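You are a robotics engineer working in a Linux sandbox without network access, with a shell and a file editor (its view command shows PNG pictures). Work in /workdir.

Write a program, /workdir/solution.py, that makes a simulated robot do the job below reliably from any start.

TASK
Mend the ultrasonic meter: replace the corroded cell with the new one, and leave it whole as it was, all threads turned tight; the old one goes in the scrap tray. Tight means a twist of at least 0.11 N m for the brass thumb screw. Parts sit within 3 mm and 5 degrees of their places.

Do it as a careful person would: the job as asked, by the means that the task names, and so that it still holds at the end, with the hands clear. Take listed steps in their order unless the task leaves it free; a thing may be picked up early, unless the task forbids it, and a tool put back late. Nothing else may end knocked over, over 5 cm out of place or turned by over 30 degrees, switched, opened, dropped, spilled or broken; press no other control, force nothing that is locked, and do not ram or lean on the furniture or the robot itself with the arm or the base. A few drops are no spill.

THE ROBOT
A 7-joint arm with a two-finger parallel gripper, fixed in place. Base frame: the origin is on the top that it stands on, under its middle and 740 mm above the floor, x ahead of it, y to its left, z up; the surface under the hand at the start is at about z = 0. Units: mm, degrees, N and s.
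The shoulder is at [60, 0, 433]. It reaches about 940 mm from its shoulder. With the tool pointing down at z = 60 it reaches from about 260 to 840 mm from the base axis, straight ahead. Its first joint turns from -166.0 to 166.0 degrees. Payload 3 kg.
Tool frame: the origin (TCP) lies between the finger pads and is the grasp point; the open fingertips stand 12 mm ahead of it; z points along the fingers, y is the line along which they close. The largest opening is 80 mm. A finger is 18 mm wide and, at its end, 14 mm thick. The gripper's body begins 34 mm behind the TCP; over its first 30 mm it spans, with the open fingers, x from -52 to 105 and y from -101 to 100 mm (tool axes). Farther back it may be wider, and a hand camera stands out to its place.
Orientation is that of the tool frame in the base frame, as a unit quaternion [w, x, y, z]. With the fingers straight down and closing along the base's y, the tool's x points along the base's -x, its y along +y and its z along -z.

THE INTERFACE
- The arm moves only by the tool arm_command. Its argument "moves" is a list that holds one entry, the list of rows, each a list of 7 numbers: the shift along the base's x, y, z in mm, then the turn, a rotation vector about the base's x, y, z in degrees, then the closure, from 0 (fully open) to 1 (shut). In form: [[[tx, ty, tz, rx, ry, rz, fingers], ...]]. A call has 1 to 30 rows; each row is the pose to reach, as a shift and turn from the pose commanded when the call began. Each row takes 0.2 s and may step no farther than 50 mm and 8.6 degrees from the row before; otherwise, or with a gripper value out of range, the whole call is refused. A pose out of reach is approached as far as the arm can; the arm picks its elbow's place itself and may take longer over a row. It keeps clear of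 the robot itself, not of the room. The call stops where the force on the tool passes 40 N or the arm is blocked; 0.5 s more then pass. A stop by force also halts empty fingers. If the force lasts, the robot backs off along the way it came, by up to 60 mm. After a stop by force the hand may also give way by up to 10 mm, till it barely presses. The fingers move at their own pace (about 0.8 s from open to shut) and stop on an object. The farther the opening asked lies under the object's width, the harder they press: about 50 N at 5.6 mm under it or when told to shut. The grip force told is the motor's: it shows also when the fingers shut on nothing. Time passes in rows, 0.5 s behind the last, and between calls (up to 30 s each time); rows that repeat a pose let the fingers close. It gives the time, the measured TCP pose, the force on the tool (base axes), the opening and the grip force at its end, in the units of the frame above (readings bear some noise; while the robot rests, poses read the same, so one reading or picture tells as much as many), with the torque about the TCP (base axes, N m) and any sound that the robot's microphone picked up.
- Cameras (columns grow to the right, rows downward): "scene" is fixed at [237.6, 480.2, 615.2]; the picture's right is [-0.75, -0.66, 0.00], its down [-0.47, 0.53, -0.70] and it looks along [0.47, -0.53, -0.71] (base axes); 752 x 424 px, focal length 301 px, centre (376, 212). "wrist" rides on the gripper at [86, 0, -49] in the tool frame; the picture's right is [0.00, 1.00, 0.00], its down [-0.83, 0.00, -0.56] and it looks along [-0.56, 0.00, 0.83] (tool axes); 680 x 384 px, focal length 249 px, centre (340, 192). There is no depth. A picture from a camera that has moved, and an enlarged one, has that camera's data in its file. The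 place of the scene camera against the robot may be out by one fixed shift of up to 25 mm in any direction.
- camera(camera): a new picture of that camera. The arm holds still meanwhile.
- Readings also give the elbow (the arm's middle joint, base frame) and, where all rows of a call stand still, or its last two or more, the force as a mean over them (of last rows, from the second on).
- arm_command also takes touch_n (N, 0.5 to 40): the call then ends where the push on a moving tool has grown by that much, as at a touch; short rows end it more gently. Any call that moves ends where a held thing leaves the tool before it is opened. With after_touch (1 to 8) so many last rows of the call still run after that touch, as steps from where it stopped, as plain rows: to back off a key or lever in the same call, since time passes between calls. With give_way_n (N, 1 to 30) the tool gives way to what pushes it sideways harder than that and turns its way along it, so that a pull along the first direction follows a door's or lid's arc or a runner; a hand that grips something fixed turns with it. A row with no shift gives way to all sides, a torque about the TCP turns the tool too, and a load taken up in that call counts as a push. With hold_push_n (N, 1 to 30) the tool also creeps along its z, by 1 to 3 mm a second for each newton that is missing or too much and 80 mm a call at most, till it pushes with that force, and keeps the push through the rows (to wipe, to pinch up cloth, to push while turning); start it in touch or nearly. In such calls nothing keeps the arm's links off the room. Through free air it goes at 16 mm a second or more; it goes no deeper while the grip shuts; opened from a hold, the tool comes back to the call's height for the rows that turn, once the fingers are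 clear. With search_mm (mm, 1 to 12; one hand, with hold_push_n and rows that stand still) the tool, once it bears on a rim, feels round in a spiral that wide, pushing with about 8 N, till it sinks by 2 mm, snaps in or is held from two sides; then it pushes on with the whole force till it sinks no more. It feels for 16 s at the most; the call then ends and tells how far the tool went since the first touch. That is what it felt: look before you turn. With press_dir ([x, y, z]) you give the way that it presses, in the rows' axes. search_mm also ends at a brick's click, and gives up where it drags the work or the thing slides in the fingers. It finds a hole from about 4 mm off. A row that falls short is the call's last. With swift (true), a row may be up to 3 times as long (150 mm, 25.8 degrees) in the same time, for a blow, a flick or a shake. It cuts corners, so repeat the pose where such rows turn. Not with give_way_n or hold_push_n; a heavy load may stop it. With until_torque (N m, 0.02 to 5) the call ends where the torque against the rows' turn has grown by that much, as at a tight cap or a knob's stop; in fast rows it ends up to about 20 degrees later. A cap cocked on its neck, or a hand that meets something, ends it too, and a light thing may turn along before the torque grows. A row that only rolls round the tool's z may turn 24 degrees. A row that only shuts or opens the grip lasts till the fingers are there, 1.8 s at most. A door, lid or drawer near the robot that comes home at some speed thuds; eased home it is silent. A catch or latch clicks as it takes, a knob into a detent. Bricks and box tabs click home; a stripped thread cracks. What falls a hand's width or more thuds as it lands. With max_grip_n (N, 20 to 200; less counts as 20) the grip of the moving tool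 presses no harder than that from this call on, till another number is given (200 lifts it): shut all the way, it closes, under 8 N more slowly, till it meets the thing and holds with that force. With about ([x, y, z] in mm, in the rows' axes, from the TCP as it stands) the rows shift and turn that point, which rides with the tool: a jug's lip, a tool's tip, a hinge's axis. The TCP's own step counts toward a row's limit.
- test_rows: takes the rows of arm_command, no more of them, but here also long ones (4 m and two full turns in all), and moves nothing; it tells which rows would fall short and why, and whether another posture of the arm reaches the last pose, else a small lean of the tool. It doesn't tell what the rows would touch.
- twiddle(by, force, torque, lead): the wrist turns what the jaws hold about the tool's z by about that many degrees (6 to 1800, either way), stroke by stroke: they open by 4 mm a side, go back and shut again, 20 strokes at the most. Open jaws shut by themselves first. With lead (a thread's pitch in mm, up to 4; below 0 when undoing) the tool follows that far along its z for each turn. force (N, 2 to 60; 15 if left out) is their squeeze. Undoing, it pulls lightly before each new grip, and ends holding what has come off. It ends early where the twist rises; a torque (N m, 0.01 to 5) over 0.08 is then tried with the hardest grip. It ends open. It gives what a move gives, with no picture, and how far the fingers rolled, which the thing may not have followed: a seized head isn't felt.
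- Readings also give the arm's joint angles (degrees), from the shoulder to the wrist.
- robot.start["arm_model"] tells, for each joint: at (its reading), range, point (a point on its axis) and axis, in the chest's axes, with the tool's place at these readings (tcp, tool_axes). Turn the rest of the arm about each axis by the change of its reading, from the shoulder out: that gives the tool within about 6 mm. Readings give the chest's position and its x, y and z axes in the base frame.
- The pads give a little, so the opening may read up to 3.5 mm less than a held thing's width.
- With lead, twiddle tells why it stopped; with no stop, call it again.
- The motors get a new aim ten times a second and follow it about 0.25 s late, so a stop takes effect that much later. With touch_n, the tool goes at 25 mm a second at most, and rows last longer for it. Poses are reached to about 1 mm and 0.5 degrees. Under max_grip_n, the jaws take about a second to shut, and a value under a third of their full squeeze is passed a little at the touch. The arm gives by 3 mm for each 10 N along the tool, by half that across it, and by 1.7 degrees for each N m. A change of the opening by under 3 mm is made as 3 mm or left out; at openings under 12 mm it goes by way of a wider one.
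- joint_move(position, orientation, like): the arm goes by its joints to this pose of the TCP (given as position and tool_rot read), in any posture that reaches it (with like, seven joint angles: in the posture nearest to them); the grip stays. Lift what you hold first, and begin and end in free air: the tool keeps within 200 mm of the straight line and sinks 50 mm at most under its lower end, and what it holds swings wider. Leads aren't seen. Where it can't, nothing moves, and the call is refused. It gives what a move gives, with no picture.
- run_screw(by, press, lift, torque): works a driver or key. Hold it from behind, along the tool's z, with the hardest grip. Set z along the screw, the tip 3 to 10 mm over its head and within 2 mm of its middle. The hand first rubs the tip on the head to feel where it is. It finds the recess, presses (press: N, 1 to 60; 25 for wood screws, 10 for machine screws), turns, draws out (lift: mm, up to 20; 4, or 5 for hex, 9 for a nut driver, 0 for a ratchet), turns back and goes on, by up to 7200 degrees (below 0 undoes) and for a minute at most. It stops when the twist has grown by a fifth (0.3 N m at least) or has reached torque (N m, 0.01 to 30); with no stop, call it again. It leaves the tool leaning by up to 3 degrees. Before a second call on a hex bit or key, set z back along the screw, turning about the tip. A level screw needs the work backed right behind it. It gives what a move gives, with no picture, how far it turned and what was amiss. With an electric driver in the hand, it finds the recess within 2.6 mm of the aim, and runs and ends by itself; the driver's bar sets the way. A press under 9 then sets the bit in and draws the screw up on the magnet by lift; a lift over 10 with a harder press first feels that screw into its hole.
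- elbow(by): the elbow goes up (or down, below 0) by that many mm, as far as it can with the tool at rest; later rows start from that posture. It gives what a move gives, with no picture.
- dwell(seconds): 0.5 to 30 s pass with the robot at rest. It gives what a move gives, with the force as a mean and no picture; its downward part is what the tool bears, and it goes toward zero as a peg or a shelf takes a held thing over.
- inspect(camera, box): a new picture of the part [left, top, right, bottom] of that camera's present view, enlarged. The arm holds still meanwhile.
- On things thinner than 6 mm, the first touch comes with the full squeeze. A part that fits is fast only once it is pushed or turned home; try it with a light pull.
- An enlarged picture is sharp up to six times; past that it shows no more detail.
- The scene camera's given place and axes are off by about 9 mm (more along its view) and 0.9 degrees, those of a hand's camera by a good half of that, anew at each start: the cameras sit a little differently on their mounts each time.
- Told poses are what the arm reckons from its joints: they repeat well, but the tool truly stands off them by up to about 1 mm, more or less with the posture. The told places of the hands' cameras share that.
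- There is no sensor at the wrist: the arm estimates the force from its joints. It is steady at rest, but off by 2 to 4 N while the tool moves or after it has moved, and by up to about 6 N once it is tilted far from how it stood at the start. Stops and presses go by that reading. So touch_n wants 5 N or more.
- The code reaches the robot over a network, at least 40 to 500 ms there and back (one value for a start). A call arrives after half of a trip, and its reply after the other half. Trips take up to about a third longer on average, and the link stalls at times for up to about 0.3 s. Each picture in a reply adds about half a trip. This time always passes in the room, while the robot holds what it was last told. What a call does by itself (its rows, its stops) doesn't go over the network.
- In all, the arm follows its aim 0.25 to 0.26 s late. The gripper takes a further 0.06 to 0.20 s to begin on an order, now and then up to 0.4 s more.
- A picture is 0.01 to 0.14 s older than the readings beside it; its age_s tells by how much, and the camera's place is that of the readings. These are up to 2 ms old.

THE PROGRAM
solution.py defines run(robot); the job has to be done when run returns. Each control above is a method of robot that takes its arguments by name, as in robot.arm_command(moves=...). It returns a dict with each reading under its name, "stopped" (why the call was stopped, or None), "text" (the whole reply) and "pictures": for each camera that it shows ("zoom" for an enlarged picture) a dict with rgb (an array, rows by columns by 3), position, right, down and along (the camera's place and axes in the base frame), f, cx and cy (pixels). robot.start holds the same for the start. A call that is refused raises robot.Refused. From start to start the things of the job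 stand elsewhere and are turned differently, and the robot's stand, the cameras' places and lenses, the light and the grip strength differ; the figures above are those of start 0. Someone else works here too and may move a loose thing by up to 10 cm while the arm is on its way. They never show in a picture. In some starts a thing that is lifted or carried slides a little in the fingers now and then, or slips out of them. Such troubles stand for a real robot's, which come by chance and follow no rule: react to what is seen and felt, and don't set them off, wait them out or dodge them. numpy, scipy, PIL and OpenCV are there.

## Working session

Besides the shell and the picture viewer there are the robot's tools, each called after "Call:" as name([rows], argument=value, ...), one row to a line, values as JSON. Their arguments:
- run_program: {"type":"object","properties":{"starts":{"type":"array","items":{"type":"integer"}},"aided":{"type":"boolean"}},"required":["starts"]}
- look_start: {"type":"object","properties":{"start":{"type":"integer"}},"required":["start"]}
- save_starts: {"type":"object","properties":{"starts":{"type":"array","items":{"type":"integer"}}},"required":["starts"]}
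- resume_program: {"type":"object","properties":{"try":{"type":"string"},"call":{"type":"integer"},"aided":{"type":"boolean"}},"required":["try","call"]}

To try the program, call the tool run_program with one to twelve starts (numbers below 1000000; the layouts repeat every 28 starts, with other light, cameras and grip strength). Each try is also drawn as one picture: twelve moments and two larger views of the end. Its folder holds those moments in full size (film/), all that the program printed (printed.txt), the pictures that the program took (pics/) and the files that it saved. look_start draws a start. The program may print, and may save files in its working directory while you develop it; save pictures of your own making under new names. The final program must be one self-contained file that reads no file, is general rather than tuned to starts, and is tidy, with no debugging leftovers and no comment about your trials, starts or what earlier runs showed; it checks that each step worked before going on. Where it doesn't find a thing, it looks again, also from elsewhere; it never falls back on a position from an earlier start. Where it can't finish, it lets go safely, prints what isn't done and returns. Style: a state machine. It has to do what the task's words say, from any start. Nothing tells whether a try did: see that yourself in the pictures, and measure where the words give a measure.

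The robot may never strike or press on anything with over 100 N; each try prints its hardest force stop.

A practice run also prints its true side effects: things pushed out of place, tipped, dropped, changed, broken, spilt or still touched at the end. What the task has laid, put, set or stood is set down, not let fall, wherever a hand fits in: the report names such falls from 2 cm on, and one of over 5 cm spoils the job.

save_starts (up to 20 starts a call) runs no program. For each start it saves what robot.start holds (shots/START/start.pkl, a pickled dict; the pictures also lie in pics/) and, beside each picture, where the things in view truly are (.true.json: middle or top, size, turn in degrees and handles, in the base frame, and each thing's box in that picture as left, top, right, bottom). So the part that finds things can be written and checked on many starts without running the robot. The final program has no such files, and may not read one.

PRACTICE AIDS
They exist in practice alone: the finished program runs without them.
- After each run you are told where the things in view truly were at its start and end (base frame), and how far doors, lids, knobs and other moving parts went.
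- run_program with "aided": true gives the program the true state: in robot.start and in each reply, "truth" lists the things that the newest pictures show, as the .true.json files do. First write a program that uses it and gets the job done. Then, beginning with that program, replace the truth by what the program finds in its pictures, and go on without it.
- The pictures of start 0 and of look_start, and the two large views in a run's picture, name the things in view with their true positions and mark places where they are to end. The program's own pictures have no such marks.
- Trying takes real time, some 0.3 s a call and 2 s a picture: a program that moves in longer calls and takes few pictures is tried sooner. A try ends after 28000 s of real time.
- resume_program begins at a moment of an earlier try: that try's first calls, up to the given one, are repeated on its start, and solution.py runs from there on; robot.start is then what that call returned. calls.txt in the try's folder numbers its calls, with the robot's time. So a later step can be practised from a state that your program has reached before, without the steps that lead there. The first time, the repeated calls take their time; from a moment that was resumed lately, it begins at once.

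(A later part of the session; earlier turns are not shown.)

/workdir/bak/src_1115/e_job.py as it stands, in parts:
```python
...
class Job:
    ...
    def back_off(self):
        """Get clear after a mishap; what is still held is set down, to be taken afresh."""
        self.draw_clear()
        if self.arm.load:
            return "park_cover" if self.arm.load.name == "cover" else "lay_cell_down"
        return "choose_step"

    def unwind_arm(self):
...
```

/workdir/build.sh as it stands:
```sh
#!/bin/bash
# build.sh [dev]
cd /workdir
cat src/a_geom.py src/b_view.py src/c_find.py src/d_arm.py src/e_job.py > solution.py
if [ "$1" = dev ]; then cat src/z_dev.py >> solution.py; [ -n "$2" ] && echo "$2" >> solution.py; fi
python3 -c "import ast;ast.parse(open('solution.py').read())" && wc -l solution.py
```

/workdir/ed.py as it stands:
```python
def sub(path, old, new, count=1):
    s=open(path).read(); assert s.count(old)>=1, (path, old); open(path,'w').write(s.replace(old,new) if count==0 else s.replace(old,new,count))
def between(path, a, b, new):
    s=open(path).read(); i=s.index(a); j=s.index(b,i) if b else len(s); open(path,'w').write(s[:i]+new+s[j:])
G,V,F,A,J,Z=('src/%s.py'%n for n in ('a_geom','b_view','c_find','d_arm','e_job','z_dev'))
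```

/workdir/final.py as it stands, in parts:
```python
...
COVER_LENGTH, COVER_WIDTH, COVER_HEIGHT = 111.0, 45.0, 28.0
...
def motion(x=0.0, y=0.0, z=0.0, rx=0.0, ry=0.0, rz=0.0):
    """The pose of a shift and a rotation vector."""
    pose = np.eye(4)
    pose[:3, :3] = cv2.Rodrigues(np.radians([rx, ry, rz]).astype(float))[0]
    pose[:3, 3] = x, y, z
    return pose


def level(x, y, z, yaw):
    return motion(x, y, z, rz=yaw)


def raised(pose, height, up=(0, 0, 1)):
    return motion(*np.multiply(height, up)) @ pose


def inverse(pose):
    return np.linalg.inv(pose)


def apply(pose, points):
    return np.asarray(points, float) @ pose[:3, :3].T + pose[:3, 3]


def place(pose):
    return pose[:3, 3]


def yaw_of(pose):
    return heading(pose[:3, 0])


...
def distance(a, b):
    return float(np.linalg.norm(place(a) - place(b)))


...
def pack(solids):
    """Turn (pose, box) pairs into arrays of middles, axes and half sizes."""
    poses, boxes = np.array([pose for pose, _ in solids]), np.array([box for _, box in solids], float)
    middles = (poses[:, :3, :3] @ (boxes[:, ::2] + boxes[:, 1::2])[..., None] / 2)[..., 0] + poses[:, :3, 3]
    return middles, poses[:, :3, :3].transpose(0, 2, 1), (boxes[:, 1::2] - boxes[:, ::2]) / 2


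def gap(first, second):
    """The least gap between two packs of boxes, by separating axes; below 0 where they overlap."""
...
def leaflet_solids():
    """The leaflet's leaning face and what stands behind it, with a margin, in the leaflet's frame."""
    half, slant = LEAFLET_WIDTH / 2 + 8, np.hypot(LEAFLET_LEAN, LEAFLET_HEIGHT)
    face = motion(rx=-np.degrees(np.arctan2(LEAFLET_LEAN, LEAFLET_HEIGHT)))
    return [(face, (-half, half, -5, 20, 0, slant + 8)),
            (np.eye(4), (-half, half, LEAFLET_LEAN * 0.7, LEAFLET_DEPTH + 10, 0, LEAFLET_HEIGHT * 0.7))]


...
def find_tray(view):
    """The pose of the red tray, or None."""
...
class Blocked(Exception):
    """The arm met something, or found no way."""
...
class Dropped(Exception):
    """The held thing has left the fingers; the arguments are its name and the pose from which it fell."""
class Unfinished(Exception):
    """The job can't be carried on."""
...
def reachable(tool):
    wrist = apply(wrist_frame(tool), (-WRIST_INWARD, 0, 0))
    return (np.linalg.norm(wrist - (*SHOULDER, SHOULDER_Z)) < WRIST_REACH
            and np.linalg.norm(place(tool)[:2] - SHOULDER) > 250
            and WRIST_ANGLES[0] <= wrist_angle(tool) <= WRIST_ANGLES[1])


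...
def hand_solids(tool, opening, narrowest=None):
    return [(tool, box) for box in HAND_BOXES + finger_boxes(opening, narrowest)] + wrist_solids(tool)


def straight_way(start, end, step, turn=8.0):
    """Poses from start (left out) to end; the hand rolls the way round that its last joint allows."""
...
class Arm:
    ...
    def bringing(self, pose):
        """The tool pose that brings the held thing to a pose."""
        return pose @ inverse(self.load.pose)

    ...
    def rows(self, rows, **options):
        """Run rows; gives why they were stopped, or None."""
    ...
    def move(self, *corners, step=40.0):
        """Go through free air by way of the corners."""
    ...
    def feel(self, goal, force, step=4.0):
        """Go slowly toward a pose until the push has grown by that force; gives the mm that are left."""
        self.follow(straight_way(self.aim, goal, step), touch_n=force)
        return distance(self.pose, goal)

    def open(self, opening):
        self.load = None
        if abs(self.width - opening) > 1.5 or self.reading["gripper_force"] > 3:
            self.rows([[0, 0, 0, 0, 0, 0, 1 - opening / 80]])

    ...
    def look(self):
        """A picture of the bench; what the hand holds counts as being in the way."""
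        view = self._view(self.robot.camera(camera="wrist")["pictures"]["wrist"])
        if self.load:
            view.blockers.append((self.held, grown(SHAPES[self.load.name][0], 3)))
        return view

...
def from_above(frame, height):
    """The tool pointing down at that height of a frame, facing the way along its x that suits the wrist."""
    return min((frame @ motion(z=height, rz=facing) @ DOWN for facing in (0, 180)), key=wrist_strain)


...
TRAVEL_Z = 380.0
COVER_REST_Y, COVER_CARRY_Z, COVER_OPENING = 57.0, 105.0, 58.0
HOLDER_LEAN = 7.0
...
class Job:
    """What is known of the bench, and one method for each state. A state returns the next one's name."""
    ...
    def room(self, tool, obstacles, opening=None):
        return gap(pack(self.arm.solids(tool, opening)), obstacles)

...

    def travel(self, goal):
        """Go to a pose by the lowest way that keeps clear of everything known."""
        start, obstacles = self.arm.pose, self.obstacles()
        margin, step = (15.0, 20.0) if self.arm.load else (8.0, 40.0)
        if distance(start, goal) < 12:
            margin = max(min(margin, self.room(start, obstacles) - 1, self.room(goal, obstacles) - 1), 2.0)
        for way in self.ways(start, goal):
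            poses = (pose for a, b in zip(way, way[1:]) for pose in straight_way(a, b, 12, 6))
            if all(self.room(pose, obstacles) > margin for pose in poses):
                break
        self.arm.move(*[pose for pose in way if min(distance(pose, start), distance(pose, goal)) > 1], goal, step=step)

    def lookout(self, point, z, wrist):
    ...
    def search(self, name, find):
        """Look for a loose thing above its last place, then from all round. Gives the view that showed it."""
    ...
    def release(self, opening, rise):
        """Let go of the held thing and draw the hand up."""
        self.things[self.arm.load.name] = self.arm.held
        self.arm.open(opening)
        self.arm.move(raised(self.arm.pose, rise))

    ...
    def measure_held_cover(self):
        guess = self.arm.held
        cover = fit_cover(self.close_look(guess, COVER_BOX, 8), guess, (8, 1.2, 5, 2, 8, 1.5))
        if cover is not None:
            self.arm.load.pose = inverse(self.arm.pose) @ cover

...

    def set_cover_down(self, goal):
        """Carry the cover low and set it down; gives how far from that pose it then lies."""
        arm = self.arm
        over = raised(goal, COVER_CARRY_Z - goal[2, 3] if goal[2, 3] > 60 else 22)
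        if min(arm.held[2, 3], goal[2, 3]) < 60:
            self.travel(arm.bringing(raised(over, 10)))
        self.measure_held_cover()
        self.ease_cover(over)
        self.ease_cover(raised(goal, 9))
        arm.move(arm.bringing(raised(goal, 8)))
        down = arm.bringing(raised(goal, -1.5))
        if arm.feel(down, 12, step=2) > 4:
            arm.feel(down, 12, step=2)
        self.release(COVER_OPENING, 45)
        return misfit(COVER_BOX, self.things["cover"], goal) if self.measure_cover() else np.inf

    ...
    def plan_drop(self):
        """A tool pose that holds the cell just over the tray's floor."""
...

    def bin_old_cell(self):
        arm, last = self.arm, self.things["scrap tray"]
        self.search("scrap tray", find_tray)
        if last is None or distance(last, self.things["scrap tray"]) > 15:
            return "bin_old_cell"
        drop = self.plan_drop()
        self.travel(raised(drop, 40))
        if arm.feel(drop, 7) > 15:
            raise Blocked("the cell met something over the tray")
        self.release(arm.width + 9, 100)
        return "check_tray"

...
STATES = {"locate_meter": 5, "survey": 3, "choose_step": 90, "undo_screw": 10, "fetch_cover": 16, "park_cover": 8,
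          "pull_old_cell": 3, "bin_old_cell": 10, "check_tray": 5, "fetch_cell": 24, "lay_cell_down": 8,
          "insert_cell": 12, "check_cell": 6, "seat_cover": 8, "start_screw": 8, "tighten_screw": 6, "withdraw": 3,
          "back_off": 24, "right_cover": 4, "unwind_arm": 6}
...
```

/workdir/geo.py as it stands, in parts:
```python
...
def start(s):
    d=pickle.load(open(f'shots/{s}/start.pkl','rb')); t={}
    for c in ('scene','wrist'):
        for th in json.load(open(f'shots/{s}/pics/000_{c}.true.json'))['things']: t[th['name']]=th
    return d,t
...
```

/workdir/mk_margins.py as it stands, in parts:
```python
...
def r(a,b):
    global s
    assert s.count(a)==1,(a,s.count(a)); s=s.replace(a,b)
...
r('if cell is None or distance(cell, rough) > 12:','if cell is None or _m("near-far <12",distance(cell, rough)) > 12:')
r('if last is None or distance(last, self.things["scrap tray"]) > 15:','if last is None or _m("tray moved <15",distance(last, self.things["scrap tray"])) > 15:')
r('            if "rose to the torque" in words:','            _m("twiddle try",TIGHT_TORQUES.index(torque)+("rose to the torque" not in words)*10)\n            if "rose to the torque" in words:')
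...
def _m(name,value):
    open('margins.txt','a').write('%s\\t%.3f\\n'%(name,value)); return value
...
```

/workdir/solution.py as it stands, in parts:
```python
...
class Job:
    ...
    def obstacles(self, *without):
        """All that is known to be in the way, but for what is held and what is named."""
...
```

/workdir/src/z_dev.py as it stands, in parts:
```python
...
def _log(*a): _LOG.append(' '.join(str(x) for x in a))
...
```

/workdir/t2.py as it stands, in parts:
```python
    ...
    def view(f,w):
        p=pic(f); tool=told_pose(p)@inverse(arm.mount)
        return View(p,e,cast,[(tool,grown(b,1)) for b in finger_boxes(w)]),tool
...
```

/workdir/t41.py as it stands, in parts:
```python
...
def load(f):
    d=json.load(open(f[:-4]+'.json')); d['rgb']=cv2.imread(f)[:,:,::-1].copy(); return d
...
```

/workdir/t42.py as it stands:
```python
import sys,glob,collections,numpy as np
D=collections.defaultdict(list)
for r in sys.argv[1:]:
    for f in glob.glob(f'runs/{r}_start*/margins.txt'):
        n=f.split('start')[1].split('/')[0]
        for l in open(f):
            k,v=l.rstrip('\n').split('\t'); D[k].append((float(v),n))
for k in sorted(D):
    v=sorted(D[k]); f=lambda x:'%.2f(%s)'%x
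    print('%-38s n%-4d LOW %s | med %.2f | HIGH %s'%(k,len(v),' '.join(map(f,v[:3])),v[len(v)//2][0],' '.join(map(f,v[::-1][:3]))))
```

```bash
cd /workdir && cat > x_tilt.py <<'EOF'
import random,os; _R=random.Random(os.urandom(8))
_OUT=[]
for k in ('choose_step','fetch_cover','park_cover','back_off','undo_screw'): STATES[k]=200
def _trial(self):
    arm=self.arm
    if len(_OUT)>=12: raise Unfinished('over')
    self.measure_held_cover()
    roll=_ROLLS[len(_OUT)%len(_ROLLS)]; d=_R.uniform(24,42); way=_R.choice((1,-1)); z=105-22.5*np.sin(np.radians(roll))
    at=lambda y: self.meter@motion(y=y,z=z,rx=-roll)
    arm.move(raised(arm.pose,8)); arm.move(arm.bringing(raised(at(d-way*12),8)),step=15); arm.move(arm.bringing(at(d-way*12)))
    o=1-(45+8)/80; u=self.meter[:3,1]*way*5
    held=arm.held; arm.load=None
    arm.rows([[*(u*i),0,0,0,1.0 if i<2 else o] for i in (1,2,3,4,4)])
    arm.move(raised(arm.pose,50))
    t=[t for t in arm.robot.camera(camera='wrist')['truth'] if 'cover' in t['name']]
    p=apply(inverse(self.meter),t[0]['centre']) if t else np.zeros(3); tilt=t[0]['tilt'] if t else -1
    _OUT.append('r%d d%.0f%s>y%.0f z%.0f t%d'%(roll,d,'+-'[way<0],p[1],p[2],tilt))
    if tilt>42 or p[2]<60: raise Unfinished('tumbled')
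    raise Dropped('cover',held)
Job.park_cover=_trial; Job.give_up=lambda s,m: None
_run2=run
def run(robot):
    import io,contextlib
    with contextlib.redirect_stdout(io.StringIO()) as f: _run2(robot)
    print(f.getvalue()[:45].strip(),'|','; '.join(_OUT))
EOF
./build.sh dev "$(cat x_tilt.py; echo '_ROLLS=(0,)')"
```

```text
1873 solution.py
```

Call:
run_program(starts=[1,2,4,5], aided=true)

```text
start 1: the program ran to its end; ended at 255 s after 128 calls; force stops 0; side effects: none; picture: runs/104_start1/film.png
truly, at the start (base frame, mm): white battery cover middle [540.0, 292.0, 92.0], turned 180.0 degrees; new cell middle [358.0, 452.0, 9.0], turned 149.0 degrees; brass thumb screw middle [584.0, 292.0, 97.0], turned -180.0 degrees; brass thumb screw middle [496.0, 292.0, 97.0], turned -180.0 degrees; scrap tray top [770.0, 170.0, 4.0], turned 0.0 degrees; leaflet middle [514.0, -52.0, 133.0], turned -176.0 degrees; scrap tray middle [770.0, 170.0, 15.0], turned 180.0 degrees
truly, at the end (base frame, mm): white battery cover middle [540.0, 248.0, 107.0], turned 179.0 degrees; new cell middle [358.0, 452.0, 9.0], turned 149.0 degrees; brass thumb screw middle [584.0, 241.0, 106.0], turned -2.0 degrees; brass thumb screw middle [496.0, 243.0, 106.0], turned -2.0 degrees; corroded cell middle [540.0, 292.0, 91.0], turned 180.0 degrees; scrap tray top [770.0, 170.0, 4.0], turned 0.0 degrees; scrap tray middle [770.0, 170.0, 15.0], turned 180.0 degrees; leaflet middle [514.0, -52.0, 133.0], turned -176.0 degrees
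Stopped: tumbled. Not done: the old cell is n | r0 d30->y35 z104 t16; r0 d31->y39 z98 t0; r0 d28+>y43 z107 t90

start 2: the program ran to its end; ended at 490 s after 238 calls; force stops 0; side effects: none; picture: runs/104_start2/film.png
truly, at the start (base frame, mm): white battery cover middle [540.0, 292.0, 92.0], turned 180.0 degrees; new cell middle [341.0, 415.0, 9.0], turned -106.0 degrees; brass thumb screw middle [584.0, 292.0, 97.0], turned -180.0 degrees; brass thumb screw middle [496.0, 292.0, 97.0], turned -180.0 degrees; scrap tray top [770.0, 170.0, 4.0], turned 0.0 degrees
truly, at the end (base frame, mm): white battery cover middle [541.0, 250.0, 107.0], turned -180.0 degrees; new cell middle [341.0, 415.0, 9.0], turned -106.0 degrees; brass thumb screw middle [585.0, 244.0, 106.0], turned -1.0 degrees; brass thumb screw middle [497.0, 244.0, 106.0], turned -5.0 degrees; corroded cell middle [540.0, 292.0, 91.0], turned -180.0 degrees; scrap tray top [770.0, 170.0, 4.0], turned 0.0 degrees; leaflet middle [508.0, -28.0, 133.0], turned -172.0 degrees; scrap tray middle [770.0, 170.0, 15.0], turned 180.0 degrees
Stopped: tumbled. Not done: the old cell is n | r0 d37+>y38 z104 t16; r0 d42+>y44 z98 t0; r0 d39+>y40 z100 t5; r0 d36+>y39 z104 t15; r0 d34+>y40 z102 t11; r0 d25->y34 z104 t17; r0 d29+>y35 z104 t17; r0 d39->y41 z98 t0; r0 d27+>y42 z107 t90

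start 4: the program ran to its end; ended at 267 s after 130 calls; force stops 0; side effects: none; picture: runs/104_start4/film.png
truly, at the start (base frame, mm): white battery cover middle [458.0, 235.0, 92.0], turned -135.0 degrees; new cell middle [250.0, 278.0, 9.0], turned 114.0 degrees; brass thumb screw middle [489.0, 266.0, 97.0], turned -135.0 degrees; brass thumb screw middle [427.0, 204.0, 97.0], turned -135.0 degrees; scrap tray top [707.0, 311.0, 4.0], turned 45.0 degrees; leaflet middle [703.0, 11.0, 133.0], turned -139.0 degrees; scrap tray middle [707.0, 311.0, 15.0], turned -135.0 degrees
truly, at the end (base frame, mm): white battery cover middle [603.0, 95.0, 18.0], turned -144.0 degrees; new cell middle [250.0, 278.0, 9.0], turned 114.0 degrees; brass thumb screw middle [619.0, 135.0, 6.0], turned 55.0 degrees; brass thumb screw middle [522.0, 120.0, 9.0], turned 43.0 degrees; corroded cell middle [458.0, 235.0, 91.0], turned -135.0 degrees; scrap tray top [707.0, 311.0, 4.0], turned 45.0 degrees; scrap tray middle [707.0, 311.0, 15.0], turned -135.0 degrees; leaflet middle [703.0, 11.0, 133.0], turned -139.0 degrees
Stopped: tumbled. Not done: the old cell is n | r0 d40+>y43 z102 t11; r0 d28->y36 z104 t17; r0 d28+>y200 z18 t9

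start 5: the program ran to its end; ended at 504 s after 304 calls; force stops 0; side effects: sv cover is still touched; picture: runs/104_start5/film.png
truly, at the start (base frame, mm): white battery cover middle [440.0, 292.0, 92.0], turned 180.0 degrees; new cell middle [250.0, 325.0, 11.0], turned -118.0 degrees; brass thumb screw middle [484.0, 292.0, 97.0], turned -180.0 degrees; brass thumb screw middle [396.0, 292.0, 97.0], turned -180.0 degrees; scrap tray top [670.0, 170.0, 4.0], turned 0.0 degrees
truly, at the end (base frame, mm): white battery cover middle [441.0, 249.0, 120.0], turned -180.0 degrees; new cell middle [250.0, 325.0, 11.0], turned -118.0 degrees; brass thumb screw middle [485.0, 250.0, 125.0], turned 15.0 degrees; brass thumb screw middle [397.0, 250.0, 125.0], turned 20.0 degrees; corroded cell middle [440.0, 292.0, 91.0], turned 180.0 degrees; scrap tray top [670.0, 170.0, 4.0], turned 0.0 degrees; scrap tray middle [670.0, 170.0, 15.0], turned 180.0 degrees; leaflet middle [507.0, -43.0, 133.0], turned -177.0 degrees
Stopped: over. Not done: the old cell is not | r0 d34->y41 z98 t0; r0 d42->y48 z98 t0; r0 d38->y41 z98 t0; r0 d30+>y36 z104 t17; r0 d26->y41 z102 t11; r0 d40+>y45 z98 t0; r0 d41+>y40 z102 t11; r0 d31->y45 z98 t0; r0 d33+>y34 z104 t18; r0 d42->y52 z98 t0; r0 d37+>y39 z104 t16; r0 d35->y43 z98 t0
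```

```bash
cd /workdir && sed -i 's/_R.uniform(24,42); way=_R.choice((1,-1))/_R.uniform(12,36); way=_R.choice((1,1,-1))/' x_tilt.py && ./build.sh dev "$(cat x_tilt.py; echo '_ROLLS=(13,)')"
```

```text
1873 solution.py
```

Call:
run_program(starts=[1,2,4,7], aided=true)

```text
start 1: the program ran to its end; ended at 571 s after 346 calls; force stops 0; side effects: sv cover is still touched; picture: runs/105_start1/film.png
truly, at the start (base frame, mm): white battery cover middle [540.0, 292.0, 92.0], turned 180.0 degrees; new cell middle [358.0, 452.0, 9.0], turned 149.0 degrees; brass thumb screw middle [584.0, 292.0, 97.0], turned -180.0 degrees; brass thumb screw middle [496.0, 292.0, 97.0], turned -180.0 degrees; scrap tray top [770.0, 170.0, 4.0], turned 0.0 degrees; leaflet middle [514.0, -52.0, 133.0], turned -176.0 degrees; scrap tray middle [770.0, 170.0, 15.0], turned 180.0 degrees
truly, at the end (base frame, mm): white battery cover middle [539.0, 250.0, 117.0], turned 180.0 degrees; new cell middle [358.0, 452.0, 9.0], turned 149.0 degrees; brass thumb screw middle [583.0, 248.0, 122.0], turned -93.0 degrees; brass thumb screw middle [495.0, 248.0, 122.0], turned -96.0 degrees; corroded cell middle [540.0, 292.0, 91.0], turned 180.0 degrees; scrap tray top [770.0, 170.0, 4.0], turned 0.0 degrees; scrap tray middle [770.0, 170.0, 15.0], turned 180.0 degrees; leaflet middle [514.0, -52.0, 133.0], turned -176.0 degrees
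Stopped: over. Not done: the old cell is not | r13 d32->y35 z102 t19; r13 d28+>y25 z105 t22; r13 d19+>y22 z106 t24; r13 d34->y36 z102 t18; r13 d21+>y12 z104 t18; r13 d17+>y-2 z92 t0; r13 d27+>y31 z104 t18; r13 d21+>y25 z106 t22; r13 d29+>y32 z104 t18; r13 d18+>y21 z106 t24; r13 d28->y22 z106 t23; r13 d35+>y39 z102 t11

start 2: the program ran to its end; ended at 588 s after 303 calls; force stops 0; side effects: sv cover is still touched; picture: runs/105_start2/film.png
truly, at the start (base frame, mm): white battery cover middle [540.0, 292.0, 92.0], turned 180.0 degrees; new cell middle [341.0, 415.0, 9.0], turned -106.0 degrees; brass thumb screw middle [584.0, 292.0, 97.0], turned -180.0 degrees; brass thumb screw middle [496.0, 292.0, 97.0], turned -180.0 degrees; scrap tray top [770.0, 170.0, 4.0], turned 0.0 degrees
truly, at the end (base frame, mm): white battery cover middle [540.0, 260.0, 118.0], turned -179.0 degrees; new cell middle [341.0, 415.0, 9.0], turned -106.0 degrees; brass thumb screw middle [584.0, 258.0, 123.0], turned 13.0 degrees; brass thumb screw middle [496.0, 257.0, 123.0], turned 14.0 degrees; corroded cell middle [540.0, 292.0, 91.0], turned -180.0 degrees; scrap tray top [770.0, 170.0, 4.0], turned 0.0 degrees; scrap tray middle [770.0, 170.0, 15.0], turned 180.0 degrees; leaflet middle [508.0, -28.0, 133.0], turned -172.0 degrees
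Stopped: over. Not done: the old cell is not | r13 d29+>y34 z104 t17; r13 d20->y13 z104 t18; r13 d30->y24 z106 t23; r13 d27+>y32 z104 t18; r13 d28->y23 z106 t23; r13 d26->y21 z106 t24; r13 d32+>y35 z104 t17; r13 d18->y13 z104 t18; r13 d28+>y33 z104 t18; r13 d12+>y15 z103 t40; r13 d32->y40 z98 t0; r13 d32+>y32 z104 t18

start 4: the program ran to its end; ended at 786 s after 450 calls; force stops 0; side effects: sv cover is still touched; picture: runs/105_start4/film.png
truly, at the start (base frame, mm): white battery cover middle [458.0, 235.0, 92.0], turned -135.0 degrees; new cell middle [250.0, 278.0, 9.0], turned 114.0 degrees; brass thumb screw middle [489.0, 266.0, 97.0], turned -135.0 degrees; brass thumb screw middle [427.0, 204.0, 97.0], turned -135.0 degrees; scrap tray top [707.0, 311.0, 4.0], turned 45.0 degrees; leaflet middle [703.0, 11.0, 133.0], turned -139.0 degrees; scrap tray middle [707.0, 311.0, 15.0], turned -135.0 degrees
truly, at the end (base frame, mm): white battery cover middle [458.0, 235.0, 112.0], turned -135.0 degrees; new cell middle [250.0, 278.0, 9.0], turned 114.0 degrees; brass thumb screw middle [490.0, 266.0, 116.0], turned 66.0 degrees; brass thumb screw middle [427.0, 204.0, 118.0], turned 52.0 degrees; scrap tray top [707.0, 311.0, 4.0], turned 45.0 degrees; scrap tray middle [707.0, 311.0, 15.0], turned -135.0 degrees; leaflet middle [703.0, 11.0, 133.0], turned -139.0 degrees
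Stopped: over. Not done: the old cell is not | r13 d18+>y24 z106 t23; r13 d28+>y32 z104 t18; r13 d18+>y23 z106 t23; r13 d21+>y25 z106 t23; r13 d36->y37 z102 t19; r13 d12->y1 z92 t0; r13 d15->y-0 z92 t0; r13 d35+>y40 z102 t11; r13 d24+>y29 z105 t20; r13 d27+>y32 z104 t18; r13 d17->y13 z104 t18; r13 d13->y-0 z92 t0

start 7: the program ran to its end; ended at 643 s after 337 calls; force stops 0; side effects: sv cover is still touched; picture: runs/105_start7/film.png
truly, at the start (base frame, mm): white battery cover middle [105.0, 588.0, 92.0], turned -135.0 degrees; new cell middle [111.0, 457.0, 9.0], turned -146.0 degrees; brass thumb screw middle [137.0, 619.0, 97.0], turned -135.0 degrees; brass thumb screw middle [74.0, 557.0, 97.0], turned -135.0 degrees; scrap tray top [354.0, 664.0, 4.0], turned 45.0 degrees; leaflet middle [232.0, 378.0, 133.0], turned -131.0 degrees; scrap tray middle [354.0, 664.0, 15.0], turned -135.0 degrees
truly, at the end (base frame, mm): white battery cover middle [131.0, 562.0, 119.0], turned -135.0 degrees; new cell middle [111.0, 457.0, 9.0], turned -146.0 degrees; brass thumb screw middle [164.0, 591.0, 124.0], turned -56.0 degrees; brass thumb screw middle [101.0, 529.0, 124.0], turned -50.0 degrees; corroded cell middle [105.0, 588.0, 91.0], turned -135.0 degrees; scrap tray top [354.0, 664.0, 4.0], turned 45.0 degrees; leaflet middle [232.0, 378.0, 133.0], turned -131.0 degrees; scrap tray middle [354.0, 664.0, 15.0], turned -135.0 degrees
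Stopped: over. Not done: the old cell is not | r13 d16+>y21 z106 t24; r13 d24->y19 z106 t23; r13 d17+>y21 z106 t24; r13 d25->y19 z106 t23; r13 d23->y17 z106 t22; r13 d12+>y-1 z92 t0; r13 d31->y25 z106 t22; r13 d32+>y35 z104 t17; r13 d24+>y27 z105 t21; r13 d24->y17 z106 t22; r13 d35+>y40 z102 t11; r13 d32+>y36 z104 t16
```

```bash
cd /workdir && python3 - <<'EOF'
from ed import *
sub(J,'COVER_REST_Y, COVER_CARRY_Z, COVER_OPENING = 57.0, 105.0, 58.0','COVER_REST_Y, COVER_CARRY_Z, COVER_DIP, COVER_OPENING = 57.0, 105.0, 13.0, 58.0')
sub(J,'''    def set_cover_down(self, goal):''','''    def cross_holder(self, goal):
        """Take the cover across the holder with its back edge let down, so that it can't topple if it slips."""
        arm, dip = self.arm, motion(y=-COVER_WIDTH / 2, rx=-COVER_DIP) @ motion(y=COVER_WIDTH / 2)
        self.measure_held_cover()
        here = level(*place(arm.held)[:2], goal[2, 3], yaw_of(arm.held))
        if arm.feel(arm.bringing(here @ dip), 10) < 2:
            arm.feel(arm.bringing(goal @ dip), 10)

    def set_cover_down(self, goal):''')
sub(J,'''            self.travel(arm.bringing(raised(over, 10)))
        self.measure_held_cover()
''','''            self.travel(arm.bringing(raised(over, 10)))
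        else:
            self.cross_holder(over)
        self.measure_held_cover()
''')
sub(J,'''    def travel(self, goal):''','''    def sagging(self, way, floor, obstacles):
        """The same way, let down toward a height wherever there is room: a load that slips has not far to fall."""
        poses = way[:1] + [pose for a, b in zip(way, way[1:]) for pose in straight_way(a, b, 18)]
        sags = []
        for pose in poses:
            depths = np.linspace(0, pose[2, 3] - floor, 12)
            sags.append(max(itertools.takewhile(lambda depth: self.room(raised(pose, -depth), obstacles) > 12, depths),
                            default=0))
        return [raised(pose, -sag) for pose, sag in zip(poses, ndimage.minimum_filter1d(sags, 3))]

    def travel(self, goal):''')
sub(J,'''                break
        self.arm.move(*[pose for pose in way if''','''                break
        if self.arm.load:
            way = self.sagging(way, min(start[2, 3], goal[2, 3]), obstacles)
        self.arm.move(*[pose for pose in way if''')
between(J,'    def bin_old_cell(self):','        self.release(arm.width + 9, 100)','''    def bin_old_cell(self):
        arm, tray = self.arm, self.things["scrap tray"]
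        if tray is not None:
            self.travel(raised(self.plan_drop(), 38))
            seen = find_tray(arm.look())
        if tray is None or seen is None or distance(seen, tray) > 12:
            self.search("scrap tray", find_tray)
            self.travel(raised(self.plan_drop(), 38))
        if arm.feel(self.plan_drop(), 7) > 15:
            raise Blocked("the cell met something over the tray")
''')
EOF
./build.sh && cat > t44.py <<'EOF'
import glob,pickle,numpy as np,solution as S
for d in sorted(glob.glob('runs/10[123]_start*')):
    R=pickle.load(open(d+'/rec.pkl','rb')); m,l=R['meter'],R['leaflet']
    leaf=S.pack([(l@p,b) for p,b in S.leaflet_solids()]); stand=S.pack([(np.eye(4),b) for b in S.ROBOT_STAND])
    out=[]
    for dip in (0,13):
        c=m@S.motion(y=57,z=105)@S.motion(y=-22.5,rx=-dip)@S.motion(y=22.5)
        tool=S.from_above(c,23); h=S.pack(S.hand_solids(tool,45))
        out+=[round(S.gap(h,leaf)),round(S.gap(h,stand)),S.reachable(tool)]
    print(int(d[-4:])%28,out,end=' ; ')
EOF
python3 t44.py
```

```text
1760 solution.py
0 [134, 229, True, 113, 289, True] ; 1 [138, 232, True, 117, 268, True] ; 2 [114, 233, True, 93, 269, True] ; 3 [108, 197, True, 87, 239, True] ; 4 [134, 197, True, 113, 275, True] ; 5 [140, 181, True, 119, 189, True] ; 6 [141, 197, True, 120, 183, True] ; 7 [45, 197, True, 24, 184, True] ; 8 [116, 197, True, 95, 184, True] ; 9 [139, 204, True, 118, 240, True] ; 10 [124, 233, True, 103, 229, True] ; 11 [111, 165, True, 90, 164, True] ; 12 [105, 259, True, 84, 254, True] ; 13 [76, 227, True, 55, 275, True] ; 14 [135, 164, True, 114, 163, True] ; 15 [135, 142, True, 114, 134, True] ; 16 [162, 234, True, 140, 229, True] ; 17 [100, 158, True, 79, 146, True] ; 18 [97, 166, True, 75, 119, True] ; 19 [112, 262, True, 91, 261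, True] ; 20 [158, 221, True, 136, 286, True] ; 21 [117, 222, True, 96, 287, True] ; 22 [128, 309, True, 106, 308, True] ; 23 [33, 234, True, 12, 229, True] ; 24 [107, 183, True, 85, 176, True] ; 25 [68, 221, True, 47, 285, True] ; 26 [94, 274, True, 73, 271, True] ; 27 [129, 221, True, 108, 286, True] ; 
```

```bash
cd /workdir && python3 - <<'EOF'
from ed import *
between(J,'    def cross_holder(self, goal):','    def set_cover_down','''    def cross_holder(self, goal):
        """Take the cover across the holder with its back edge let down, so that it doesn't topple if it slips."""
        arm, dip = self.arm, motion(y=-COVER_WIDTH / 2, rx=-COVER_DIP) @ motion(y=COVER_WIDTH / 2)
        self.measure_held_cover()
        here = level(*place(arm.held)[:2], goal[2, 3], yaw_of(arm.held))
        for tool in (arm.bringing(here @ dip), arm.bringing(goal @ dip)):
            if gap(pack(hand_solids(tool, COVER_WIDTH)), self.obstacles()) < 5 or arm.feel(tool, 10) > 2:
                break

''')
between(J,'    def bin_old_cell(self):','        self.release(arm.width + 9, 100)','''    def bin_old_cell(self):
        arm, tray = self.arm, self.things["scrap tray"]
        if tray is not None:
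            self.travel(raised(self.plan_drop(), 38))
            tray = find_tray(arm.look())
        if tray is not None and distance(tray, self.things["scrap tray"]) < 15:
            self.things["scrap tray"] = tray
        else:
            self.search("scrap tray", find_tray)
        drop = self.plan_drop()
        self.travel(raised(drop, 38))
        if arm.feel(drop, 7) > 15:
            raise Blocked("the cell met something over the tray")
''')
s=open('mk_margins.py').read()
s=s.replace('''r('if last is None or distance(last, self.things["scrap tray"]) > 15:','if last is None or _m("tray moved <15",distance(last, self.things["scrap tray"])) > 15:')''',
'''r('and distance(tray, self.things["scrap tray"]) < 15:','and _m("tray moved <15",distance(tray, self.things["scrap tray"])) < 15:')
r('        if min(sides) > 70 and 95','        if len(pixels)>9000: _m("tray short >70 z%d"%(view.pose[2,3]>300),min(sides)); _m("tray long 95..200 z%d"%(view.pose[2,3]>300),max(sides))\\n        if min(sides) > 70 and 95')
r('if gap(pack(hand_solids(tool, COVER_WIDTH)), self.obstacles()) < 5 or arm.feel(tool, 10) > 2:','if _m("dip room >5",gap(pack(hand_solids(tool, COVER_WIDTH)), self.obstacles())) < 5 or _m("dip left <2",arm.feel(tool, 10)) > 2:')
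r('            way = self.sagging(way, min(start[2, 3], goal[2, 3]), obstacles)','            t0=_time.process_time(); way = self.sagging(way, min(start[2, 3], goal[2, 3]), obstacles); _m("sag s",_time.process_time()-t0); _log("   way",self.arm.load.name,[int(p[2,3]) for p in [start]+way+[goal]])')''')
open('mk_margins.py','w').write(s)
EOF
python3 mk_margins.py && python3 -c "import ast;ast.parse(open('solution.py').read())"
```

```text
1874 solution.py
```

Call:
run_program(starts=[8027,8010,8023,23,7,17,8030,8034], aided=true)

```text
start 8027: the program ran to its end; ended at 605 s after 240 calls; force stops 0; side effects: none; picture: runs/106_start8027/film.png
truly, at the start (base frame, mm): white battery cover middle [540.0, 342.0, 92.0], turned 180.0 degrees; new cell middle [467.0, 517.0, 9.0], turned -103.0 degrees; brass thumb screw middle [584.0, 342.0, 97.0], turned -180.0 degrees; brass thumb screw middle [496.0, 342.0, 97.0], turned -180.0 degrees; scrap tray top [770.0, 220.0, 4.0], turned 0.0 degrees; leaflet middle [433.0, 50.0, 133.0], turned 166.0 degrees
truly, at the end (base frame, mm): white battery cover middle [540.0, 343.0, 92.0], turned -180.0 degrees; brass thumb screw middle [584.0, 342.0, 97.0], turned -29.0 degrees; brass thumb screw middle [496.0, 342.0, 97.0], turned -30.0 degrees; corroded cell middle [768.0, 226.0, 13.0], turned -179.0 degrees; scrap tray top [770.0, 220.0, 4.0], turned 0.0 degrees; leaflet middle [433.0, 50.0, 133.0], turned 166.0 degrees; scrap tray middle [770.0, 220.0, 15.0], turned -180.0 degrees
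L S [elbow 63>38] u u fC pC pull bin ct fc fc ins slid4 cc fC sC s s t t W | lean -108..62 mast 370

start 8010: the program ran to its end; ended at 535 s after 235 calls; force stops 0; side effects: none; picture: runs/106_start8010/film.png
truly, at the start (base frame, mm): white battery cover middle [540.0, 292.0, 92.0], turned 180.0 degrees; new cell middle [341.0, 415.0, 9.0], turned -106.0 degrees; brass thumb screw middle [584.0, 292.0, 97.0], turned -180.0 degrees; brass thumb screw middle [496.0, 292.0, 97.0], turned -180.0 degrees; scrap tray top [770.0, 170.0, 4.0], turned 0.0 degrees; leaflet middle [508.0, -28.0, 133.0], turned -172.0 degrees; scrap tray middle [770.0, 170.0, 15.0], turned 180.0 degrees
truly, at the end (base frame, mm): white battery cover middle [540.0, 293.0, 92.0], turned -180.0 degrees; brass thumb screw middle [584.0, 292.0, 97.0], turned -25.0 degrees; brass thumb screw middle [496.0, 292.0, 97.0], turned -27.0 degrees; corroded cell middle [768.0, 171.0, 13.0], turned -180.0 degrees; scrap tray top [770.0, 170.0, 4.0], turned 0.0 degrees; leaflet middle [508.0, -28.0, 133.0], turned -172.0 degrees; scrap tray middle [770.0, 170.0, 15.0], turned -180.0 degrees
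L S u u fC pC pull bin ct fc ins cc fC sC s s t t W | lean -84..60 mast 343

start 8023: the program ran to its end; ended at 575 s after 236 calls; force stops 0; side effects: none; picture: runs/106_start8023/film.png
truly, at the start (base frame, mm): white battery cover middle [211.0, 482.0, 92.0], turned -135.0 degrees; new cell middle [44.0, 313.0, 13.0], turned 43.0 degrees; brass thumb screw middle [242.0, 513.0, 97.0], turned -135.0 degrees; brass thumb screw middle [180.0, 451.0, 97.0], turned -135.0 degrees; scrap tray top [460.0, 559.0, 4.0], turned 45.0 degrees
truly, at the end (base frame, mm): white battery cover middle [211.0, 483.0, 92.0], turned -135.0 degrees; brass thumb screw middle [242.0, 513.0, 97.0], turned 18.0 degrees; brass thumb screw middle [180.0, 451.0, 97.0], turned 8.0 degrees; corroded cell middle [456.0, 559.0, 13.0], turned -134.0 degrees; scrap tray top [460.0, 559.0, 4.0], turned 45.0 degrees; scrap tray middle [460.0, 559.0, 15.0], turned -135.0 degrees; leaflet middle [411.0, 208.0, 133.0], turned -136.0 degrees
L S [elbow 65>33] u u fC pC pull bin ct fc ins slid5 cc fC sC s s t t W | lean -67..69 mast 189

start 23: the program ran to its end; ended at 528 s after 242 calls; force stops 0; side effects: none; picture: runs/106_start23/film.png
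truly, at the start (base frame, mm): white battery cover middle [490.0, 342.0, 92.0], turned 180.0 degrees; new cell middle [290.0, 459.0, 9.0], turned -85.0 degrees; brass thumb screw middle [534.0, 342.0, 97.0], turned -180.0 degrees; brass thumb screw middle [446.0, 342.0, 97.0], turned -180.0 degrees; scrap tray top [556.0, 439.0, 4.0], turned -10.0 degrees
truly, at the end (base frame, mm): white battery cover middle [489.0, 342.0, 92.0], turned -180.0 degrees; brass thumb screw middle [534.0, 342.0, 97.0], turned -32.0 degrees; brass thumb screw middle [446.0, 342.0, 97.0], turned -31.0 degrees; corroded cell middle [549.0, 434.0, 13.0], turned -72.0 degrees; scrap tray top [556.0, 439.0, 4.0], turned -10.0 degrees; scrap tray middle [556.0, 439.0, 15.0], turned 170.0 degrees; leaflet middle [393.0, 101.0, 133.0], turned -169.0 degrees
L S [elbow 31>31] [elbow 71>44] u u fC pC pull bin ct fc fc ins cc fC sC s s t t W | lean -79..71 mast 313

start 7: the program ran to its end; ended at 891 s after 267 calls; force stops 0; side effects: none; picture: runs/106_start7/film.png
truly, at the start (base frame, mm): white battery cover middle [105.0, 588.0, 92.0], turned -135.0 degrees; new cell middle [111.0, 457.0, 9.0], turned -146.0 degrees; brass thumb screw middle [137.0, 619.0, 97.0], turned -135.0 degrees; brass thumb screw middle [74.0, 557.0, 97.0], turned -135.0 degrees; scrap tray top [354.0, 664.0, 4.0], turned 45.0 degrees; leaflet middle [232.0, 378.0, 133.0], turned -131.0 degrees; scrap tray middle [354.0, 664.0, 15.0], turned -135.0 degrees
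truly, at the end (base frame, mm): white battery cover middle [147.0, 744.0, 14.0], turned -134.0 degrees; new cell middle [151.0, 467.0, 9.0], turned -145.0 degrees; brass thumb screw middle [178.0, 776.0, 24.0], turned 61.0 degrees; brass thumb screw middle [116.0, 713.0, 24.0], turned 58.0 degrees; corroded cell middle [354.0, 662.0, 13.0], turned 135.0 degrees; scrap tray top [354.0, 664.0, 4.0], turned 45.0 degrees; leaflet middle [232.0, 378.0, 133.0], turned -131.0 degrees; scrap tray middle [354.0, 664.0, 15.0], turned -135.0 degrees
Stopped: the step fetch_cell failed again and again. Not done: the new cell is not in the meter; the cover is not on the meter; the thumb screws are not tight.
L S u u fC pC pull bin ct fc !Blocked(the fingers did not close on the new cell) BACK fc !Blocked(the fingers find no room at the new cell) BACK fC pC fc !Blocked(the fingers find no room at the new cell) BACK fc !Blocked(the fingers find no room at the new cell) BACK fc !Blocked(the fingers find no room at the new cell) BACK fc !Blocked(the fingers find no room at the new cell) BACK fc !Blocked(the fingers find no room at the new cell) BACK fc !Blocked(the fingers find no room at the new cell) BACK fc !Blocked(the fingers find no room at the new cell) BACK fc !Blocked(the fingers find no room at the new cell) BACK fc !Blocked(the fingers find no room at the new cell) BACK fc !Blocked(the fingers find no room at the new cell) BACK fc !Blocked(the fingers find no room at the new cell) BACK fc !Blocked(the fingers find no room at the new cell) BACK fc !Blocked(the fingers find no room at the new cell) BACK fc !Blocked(the fingers find no room at the new cell) BACK fc !Blocked(the fingers find no room at the new cell) BACK fc !Blocked(the fingers find no room at the new cell) BACK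 fc !Blocked(the fingers find no room at the new cell) BACK fc !Blocked(the fingers find no room at the new cell) BACK fc !Blocked(the fingers find no room at the new cell) BACK fc !Blocked(the fingers find no room at the new cell) BACK fc !Blocked(the fingers find no room at the new cell) BACK fc !Blocked(the fingers find no room at the new cell) BACK | lean -101..74 mast 173

start 17: the program ran to its end; ended at 542 s after 237 calls; force stops 0; side effects: none; picture: runs/106_start17/film.png
truly, at the start (base frame, mm): white battery cover middle [320.0, 402.0, 92.0], turned 45.0 degrees; new cell middle [386.0, 543.0, 9.0], turned 104.0 degrees; brass thumb screw middle [288.0, 371.0, 97.0], turned 45.0 degrees; brass thumb screw middle [351.0, 433.0, 97.0], turned 45.0 degrees; scrap tray top [371.0, 316.0, 4.0], turned 54.0 degrees; leaflet middle [121.0, 619.0, 133.0], turned 42.0 degrees; scrap tray middle [371.0, 316.0, 15.0], turned -126.0 degrees
truly, at the end (base frame, mm): white battery cover middle [320.0, 402.0, 92.0], turned 45.0 degrees; brass thumb screw middle [288.0, 371.0, 97.0], turned -164.0 degrees; brass thumb screw middle [351.0, 433.0, 97.0], turned -167.0 degrees; corroded cell middle [359.0, 313.0, 13.0], turned 99.0 degrees; scrap tray top [371.0, 316.0, 4.0], turned 54.0 degrees; scrap tray middle [371.0, 316.0, 15.0], turned -126.0 degrees; leaflet middle [121.0, 619.0, 133.0], turned 42.0 degrees
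L S [elbow 84>60] [elbow 119>25] u u fC pC pull bin ct fc ins cc fC sC s s t t W | lean -137..43 mast 296

start 8030: the program ran to its end; ended at 526 s after 237 calls; force stops 0; side effects: none; picture: runs/106_start8030/film.png
truly, at the start (base frame, mm): white battery cover middle [342.0, -540.0, 92.0], turned 90.0 degrees; new cell middle [347.0, -392.0, 13.0], turned -92.0 degrees; brass thumb screw middle [342.0, -584.0, 97.0], turned 90.0 degrees; brass thumb screw middle [342.0, -496.0, 97.0], turned 90.0 degrees; scrap tray top [219.0, -770.0, 4.0], turned -90.0 degrees; leaflet middle [18.0, -486.0, 133.0], turned 90.0 degrees
truly, at the end (base frame, mm): white battery cover middle [342.0, -540.0, 92.0], turned 90.0 degrees; brass thumb screw middle [342.0, -584.0, 97.0], turned -113.0 degrees; brass thumb screw middle [342.0, -496.0, 97.0], turned -119.0 degrees; corroded cell middle [226.0, -747.0, 13.0], turned 89.0 degrees; scrap tray top [219.0, -770.0, 4.0], turned -90.0 degrees; leaflet middle [18.0, -486.0, 133.0], turned 90.0 degrees; scrap tray middle [219.0, -770.0, 15.0], turned 90.0 degrees
L S u u fC pC pull bin ct fc ins cc fC sC s s t t W | lean -57..82 mast 478

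start 8034: the program ran to its end; ended at 516 s after 238 calls; force stops 0; side effects: none; picture: runs/106_start8034/film.png
truly, at the start (base frame, mm): white battery cover middle [588.0, -175.0, 92.0], turned 135.0 degrees; new cell middle [419.0, 32.0, 11.0], turned -103.0 degrees; brass thumb screw middle [619.0, -206.0, 97.0], turned 135.0 degrees; brass thumb screw middle [557.0, -144.0, 97.0], turned 135.0 degrees; scrap tray top [665.0, -424.0, 4.0], turned -45.0 degrees; leaflet middle [310.0, -308.0, 133.0], turned 138.0 degrees
truly, at the end (base frame, mm): white battery cover middle [588.0, -175.0, 92.0], turned 136.0 degrees; brass thumb screw middle [619.0, -206.0, 97.0], turned -71.0 degrees; brass thumb screw middle [557.0, -144.0, 97.0], turned -71.0 degrees; corroded cell middle [667.0, -419.0, 13.0], turned 135.0 degrees; scrap tray top [665.0, -424.0, 4.0], turned -45.0 degrees; leaflet middle [310.0, -308.0, 133.0], turned 138.0 degrees; scrap tray middle [665.0, -424.0, 15.0], turned 135.0 degrees
L S [elbow 41>41] [elbow 83>62] u u fC pC pull bin ct fc ins cc fC sC s s t t W | lean -40..96 mast 385
```

```bash
cd /workdir && python3 t42.py 106 | grep -E "tray|dip|sag|ease|misfit|cover"; grep -h "   way" runs/106_*/log.txt | awk 'length>45' | cut -c1-200; grep -h "find_tray" runs/106_*/log.txt | awk '$1>100' | cut -c1-130
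```

```text
cell misfit <3                         n7    LOW 0.42(8023) 0.46(8034) 0.52(23) | med 0.53 | HIGH 1.56(17) 1.11(8027) 0.73(8010)
cover down left <4                     n16   LOW 0.62(8030) 0.72(7) 0.92(7) | med 1.34 | HIGH 1.82(17) 1.67(8030) 1.64(8023)
cover lift left <4                     n16   LOW 0.14(8010) 0.24(8034) 0.30(8034) | med 0.61 | HIGH 0.99(7) 0.79(8027) 0.77(8023)
cover_outline share >0.55 held         n63   LOW 0.79(8027) 0.86(8023) 0.86(7) | med 0.94 | HIGH 1.00(8034) 1.00(8034) 1.00(8027)
cover_outline share >0.55 lying        n32   LOW 0.77(8027) 0.80(8023) 0.80(8027) | med 0.97 | HIGH 1.00(8034) 1.00(8034) 1.00(8030)
dip left <2                            n30   LOW 0.13(23) 0.13(8010) 0.27(7) | med 0.53 | HIGH 1.06(8034) 0.84(17) 0.83(8030)
dip room >5                            n30   LOW 11.75(23) 11.88(8010) 11.88(8023) | med 14.97 | HIGH 21.33(8027) 21.14(8027) 20.69(17)
ease misfit <2                         n32   LOW 0.36(17) 0.40(8030) 0.41(7) | med 0.64 | HIGH 1.08(8034) 1.07(8010) 1.02(8010)
find_cover evenness >.75               n8    LOW 0.89(8027) 0.91(8010) 0.91(8030) | med 0.92 | HIGH 0.96(8023) 0.96(7) 0.94(17)
find_cover share >.55                  n8    LOW 0.75(8034) 0.82(23) 0.82(8023) | med 0.83 | HIGH 0.90(17) 0.87(8010) 0.86(8027)
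parked misfit <4                       n9    LOW 0.65(17) 0.77(8023) 0.86(8027) | med 1.02 | HIGH 1.50(7) 1.24(8030) 1.12(23)
sag s                                  n24   LOW 0.02(8010) 0.02(23) 0.03(8034) | med 0.14 | HIGH 0.26(8027) 0.22(8023) 0.22(23)
seated misfit <2.5                     n7    LOW 0.62(8030) 0.62(17) 0.71(8027) | med 0.79 | HIGH 0.96(8010) 0.91(8034) 0.80(8023)
take left <4 cover                     n16   LOW 0.14(8023) 0.17(17) 0.21(8030) | med 0.45 | HIGH 0.84(23) 0.77(8027) 0.68(8027)
tray area >120                         n8    LOW 548.00(8010) 576.00(7) 600.00(8030) | med 672.00 | HIGH 736.00(17) 676.00(8034) 676.00(8027)
tray long 95..200 z0                   n8    LOW 140.71(8010) 144.00(8034) 147.45(8023) | med 154.17 | HIGH 162.23(8030) 156.17(17) 155.65(23)
tray miss <6 z0                        n8    LOW 0.67(8034) 0.67(7) 0.85(8010) | med 0.95 | HIGH 1.73(23) 1.59(8030) 1.00(17)
tray miss <6 z1                        n8    LOW 1.07(8027) 1.69(23) 1.70(8010) | med 2.32 | HIGH 2.92(8034) 2.79(17) 2.56(7)
tray moved <15                         n8    LOW 1.69(17) 2.41(8023) 2.66(8027) | med 2.92 | HIGH 4.71(7) 3.31(23) 2.99(8034)
tray short >70 z0                      n8    LOW 109.11(7) 109.72(8010) 110.30(8027) | med 110.90 | HIGH 117.02(23) 113.40(17) 112.01(8030)
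   way old cell [120, 132, 132, 132, 125, 125, 112, 92, 58, 58]
   way new cell [38, 112, 112, 112, 112, 112, 112, 129, 129, 129, 129, 129, 129, 129]
   way old cell [120, 132, 132, 132, 132, 125, 125, 125, 125, 125, 125, 105, 105, 85, 85, 58, 58]
   way new cell [38, 38, 38, 38, 38, 38, 38, 38, 38, 38, 38, 38, 79, 79, 104, 104, 121, 121, 121, 129]
   way old cell [120, 138, 138, 130, 130, 130, 109, 109, 80, 58, 58, 58, 65, 65, 65, 58, 58, 58, 58]
   way old cell [58, 58, 58, 149, 149, 149, 140, 149, 149, 149, 131, 104, 76, 58, 62]
   way cover [128, 140, 140, 140, 140, 140, 140, 140, 140, 140, 117, 117, 54, 54]
   way old cell [120, 138, 138, 138, 130, 130, 109, 109, 80, 80, 101, 109, 109, 109, 58, 58, 58, 58, 58, 58]
   way new cell [38, 38, 38, 38, 54, 54, 79, 79, 88, 104, 104, 121, 121, 121, 129]
   way old cell [120, 138, 138, 131, 131, 131, 109, 109, 80, 80, 102, 109, 109, 109, 58, 58, 58, 58, 58, 58]
   way new cell [42, 81, 81, 81, 81, 42, 42, 42, 58, 58, 74, 74, 74, 74, 105, 105, 105, 121, 121, 129, 129, 129, 129, 129, 121, 129]
   way old cell [120, 138, 138, 130, 130, 130, 109, 109, 80, 80, 101, 109, 109, 109, 58, 58, 58, 58, 58, 58]
   way new cell [39, 39, 45, 45, 45, 45, 45, 45, 45, 45, 65, 71, 77, 81, 94, 115, 121, 129]
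   way old cell [120, 131, 131, 131, 131, 131, 110, 110, 76, 104, 110, 110, 117, 117, 117, 62, 62, 62, 62, 62]
   way new cell [42, 42, 50, 122, 122, 122, 122, 122, 114, 114, 114, 106, 106, 122, 130, 130, 130, 130, 130, 130, 130, 130, 122, 122, 122, 130]
   way old cell [120, 130, 130, 130, 130, 130, 109, 109, 80, 80, 101, 109, 109, 109, 58, 58, 58, 58, 58, 58]
   way new cell [41, 41, 41, 41, 41, 41, 57, 57, 82, 106, 106, 106, 106, 122, 122, 122, 122, 122, 130]
 231.5 find_tray (371.6 315.0 0.0 y54.3 p-0.0 r0.0)   TRUE crap tray [371.0, 316.0, 15.0] y-126.0 t0
 228.6 find_tray (556.1 437.5 0.0 y168.0 p-0.0 r-0.0)   TRUE crap tray [556.0, 439.0, 15.0] y170.0 t0
 265.2 find_tray (354.8 664.8 0.0 y44.6 p-0.0 r-0.0)   TRUE crap tray [354.0, 664.0, 15.0] y-135.0 t0
 234.1 find_tray (769.0 169.6 -0.0 y-179.4 p-0.0 r-0.0)   TRUE crap tray [770.0, 170.0, 15.0] y180.0 t0
 245.0 find_tray (458.1 557.5 -0.0 y45.7 p0.0 r0.0)   TRUE crap tray [460.0, 559.0, 15.0] y-135.0 t0
 248.3 find_tray (768.4 219.9 -0.0 y-179.5 p-0.0 r0.0)   TRUE crap tray [770.0, 220.0, 15.0] y180.0 t0
 230.0 find_tray (219.2 -767.2 -0.0 y89.1 p-0.0 r0.0)   TRUE crap tray [219.0, -770.0, 15.0] y90.0 t0
 226.0 find_tray (664.2 -424.7 0.0 y135.0 p0.0 r0.0)   TRUE crap tray [665.0, -424.0, 15.0] y135.0 t0
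```

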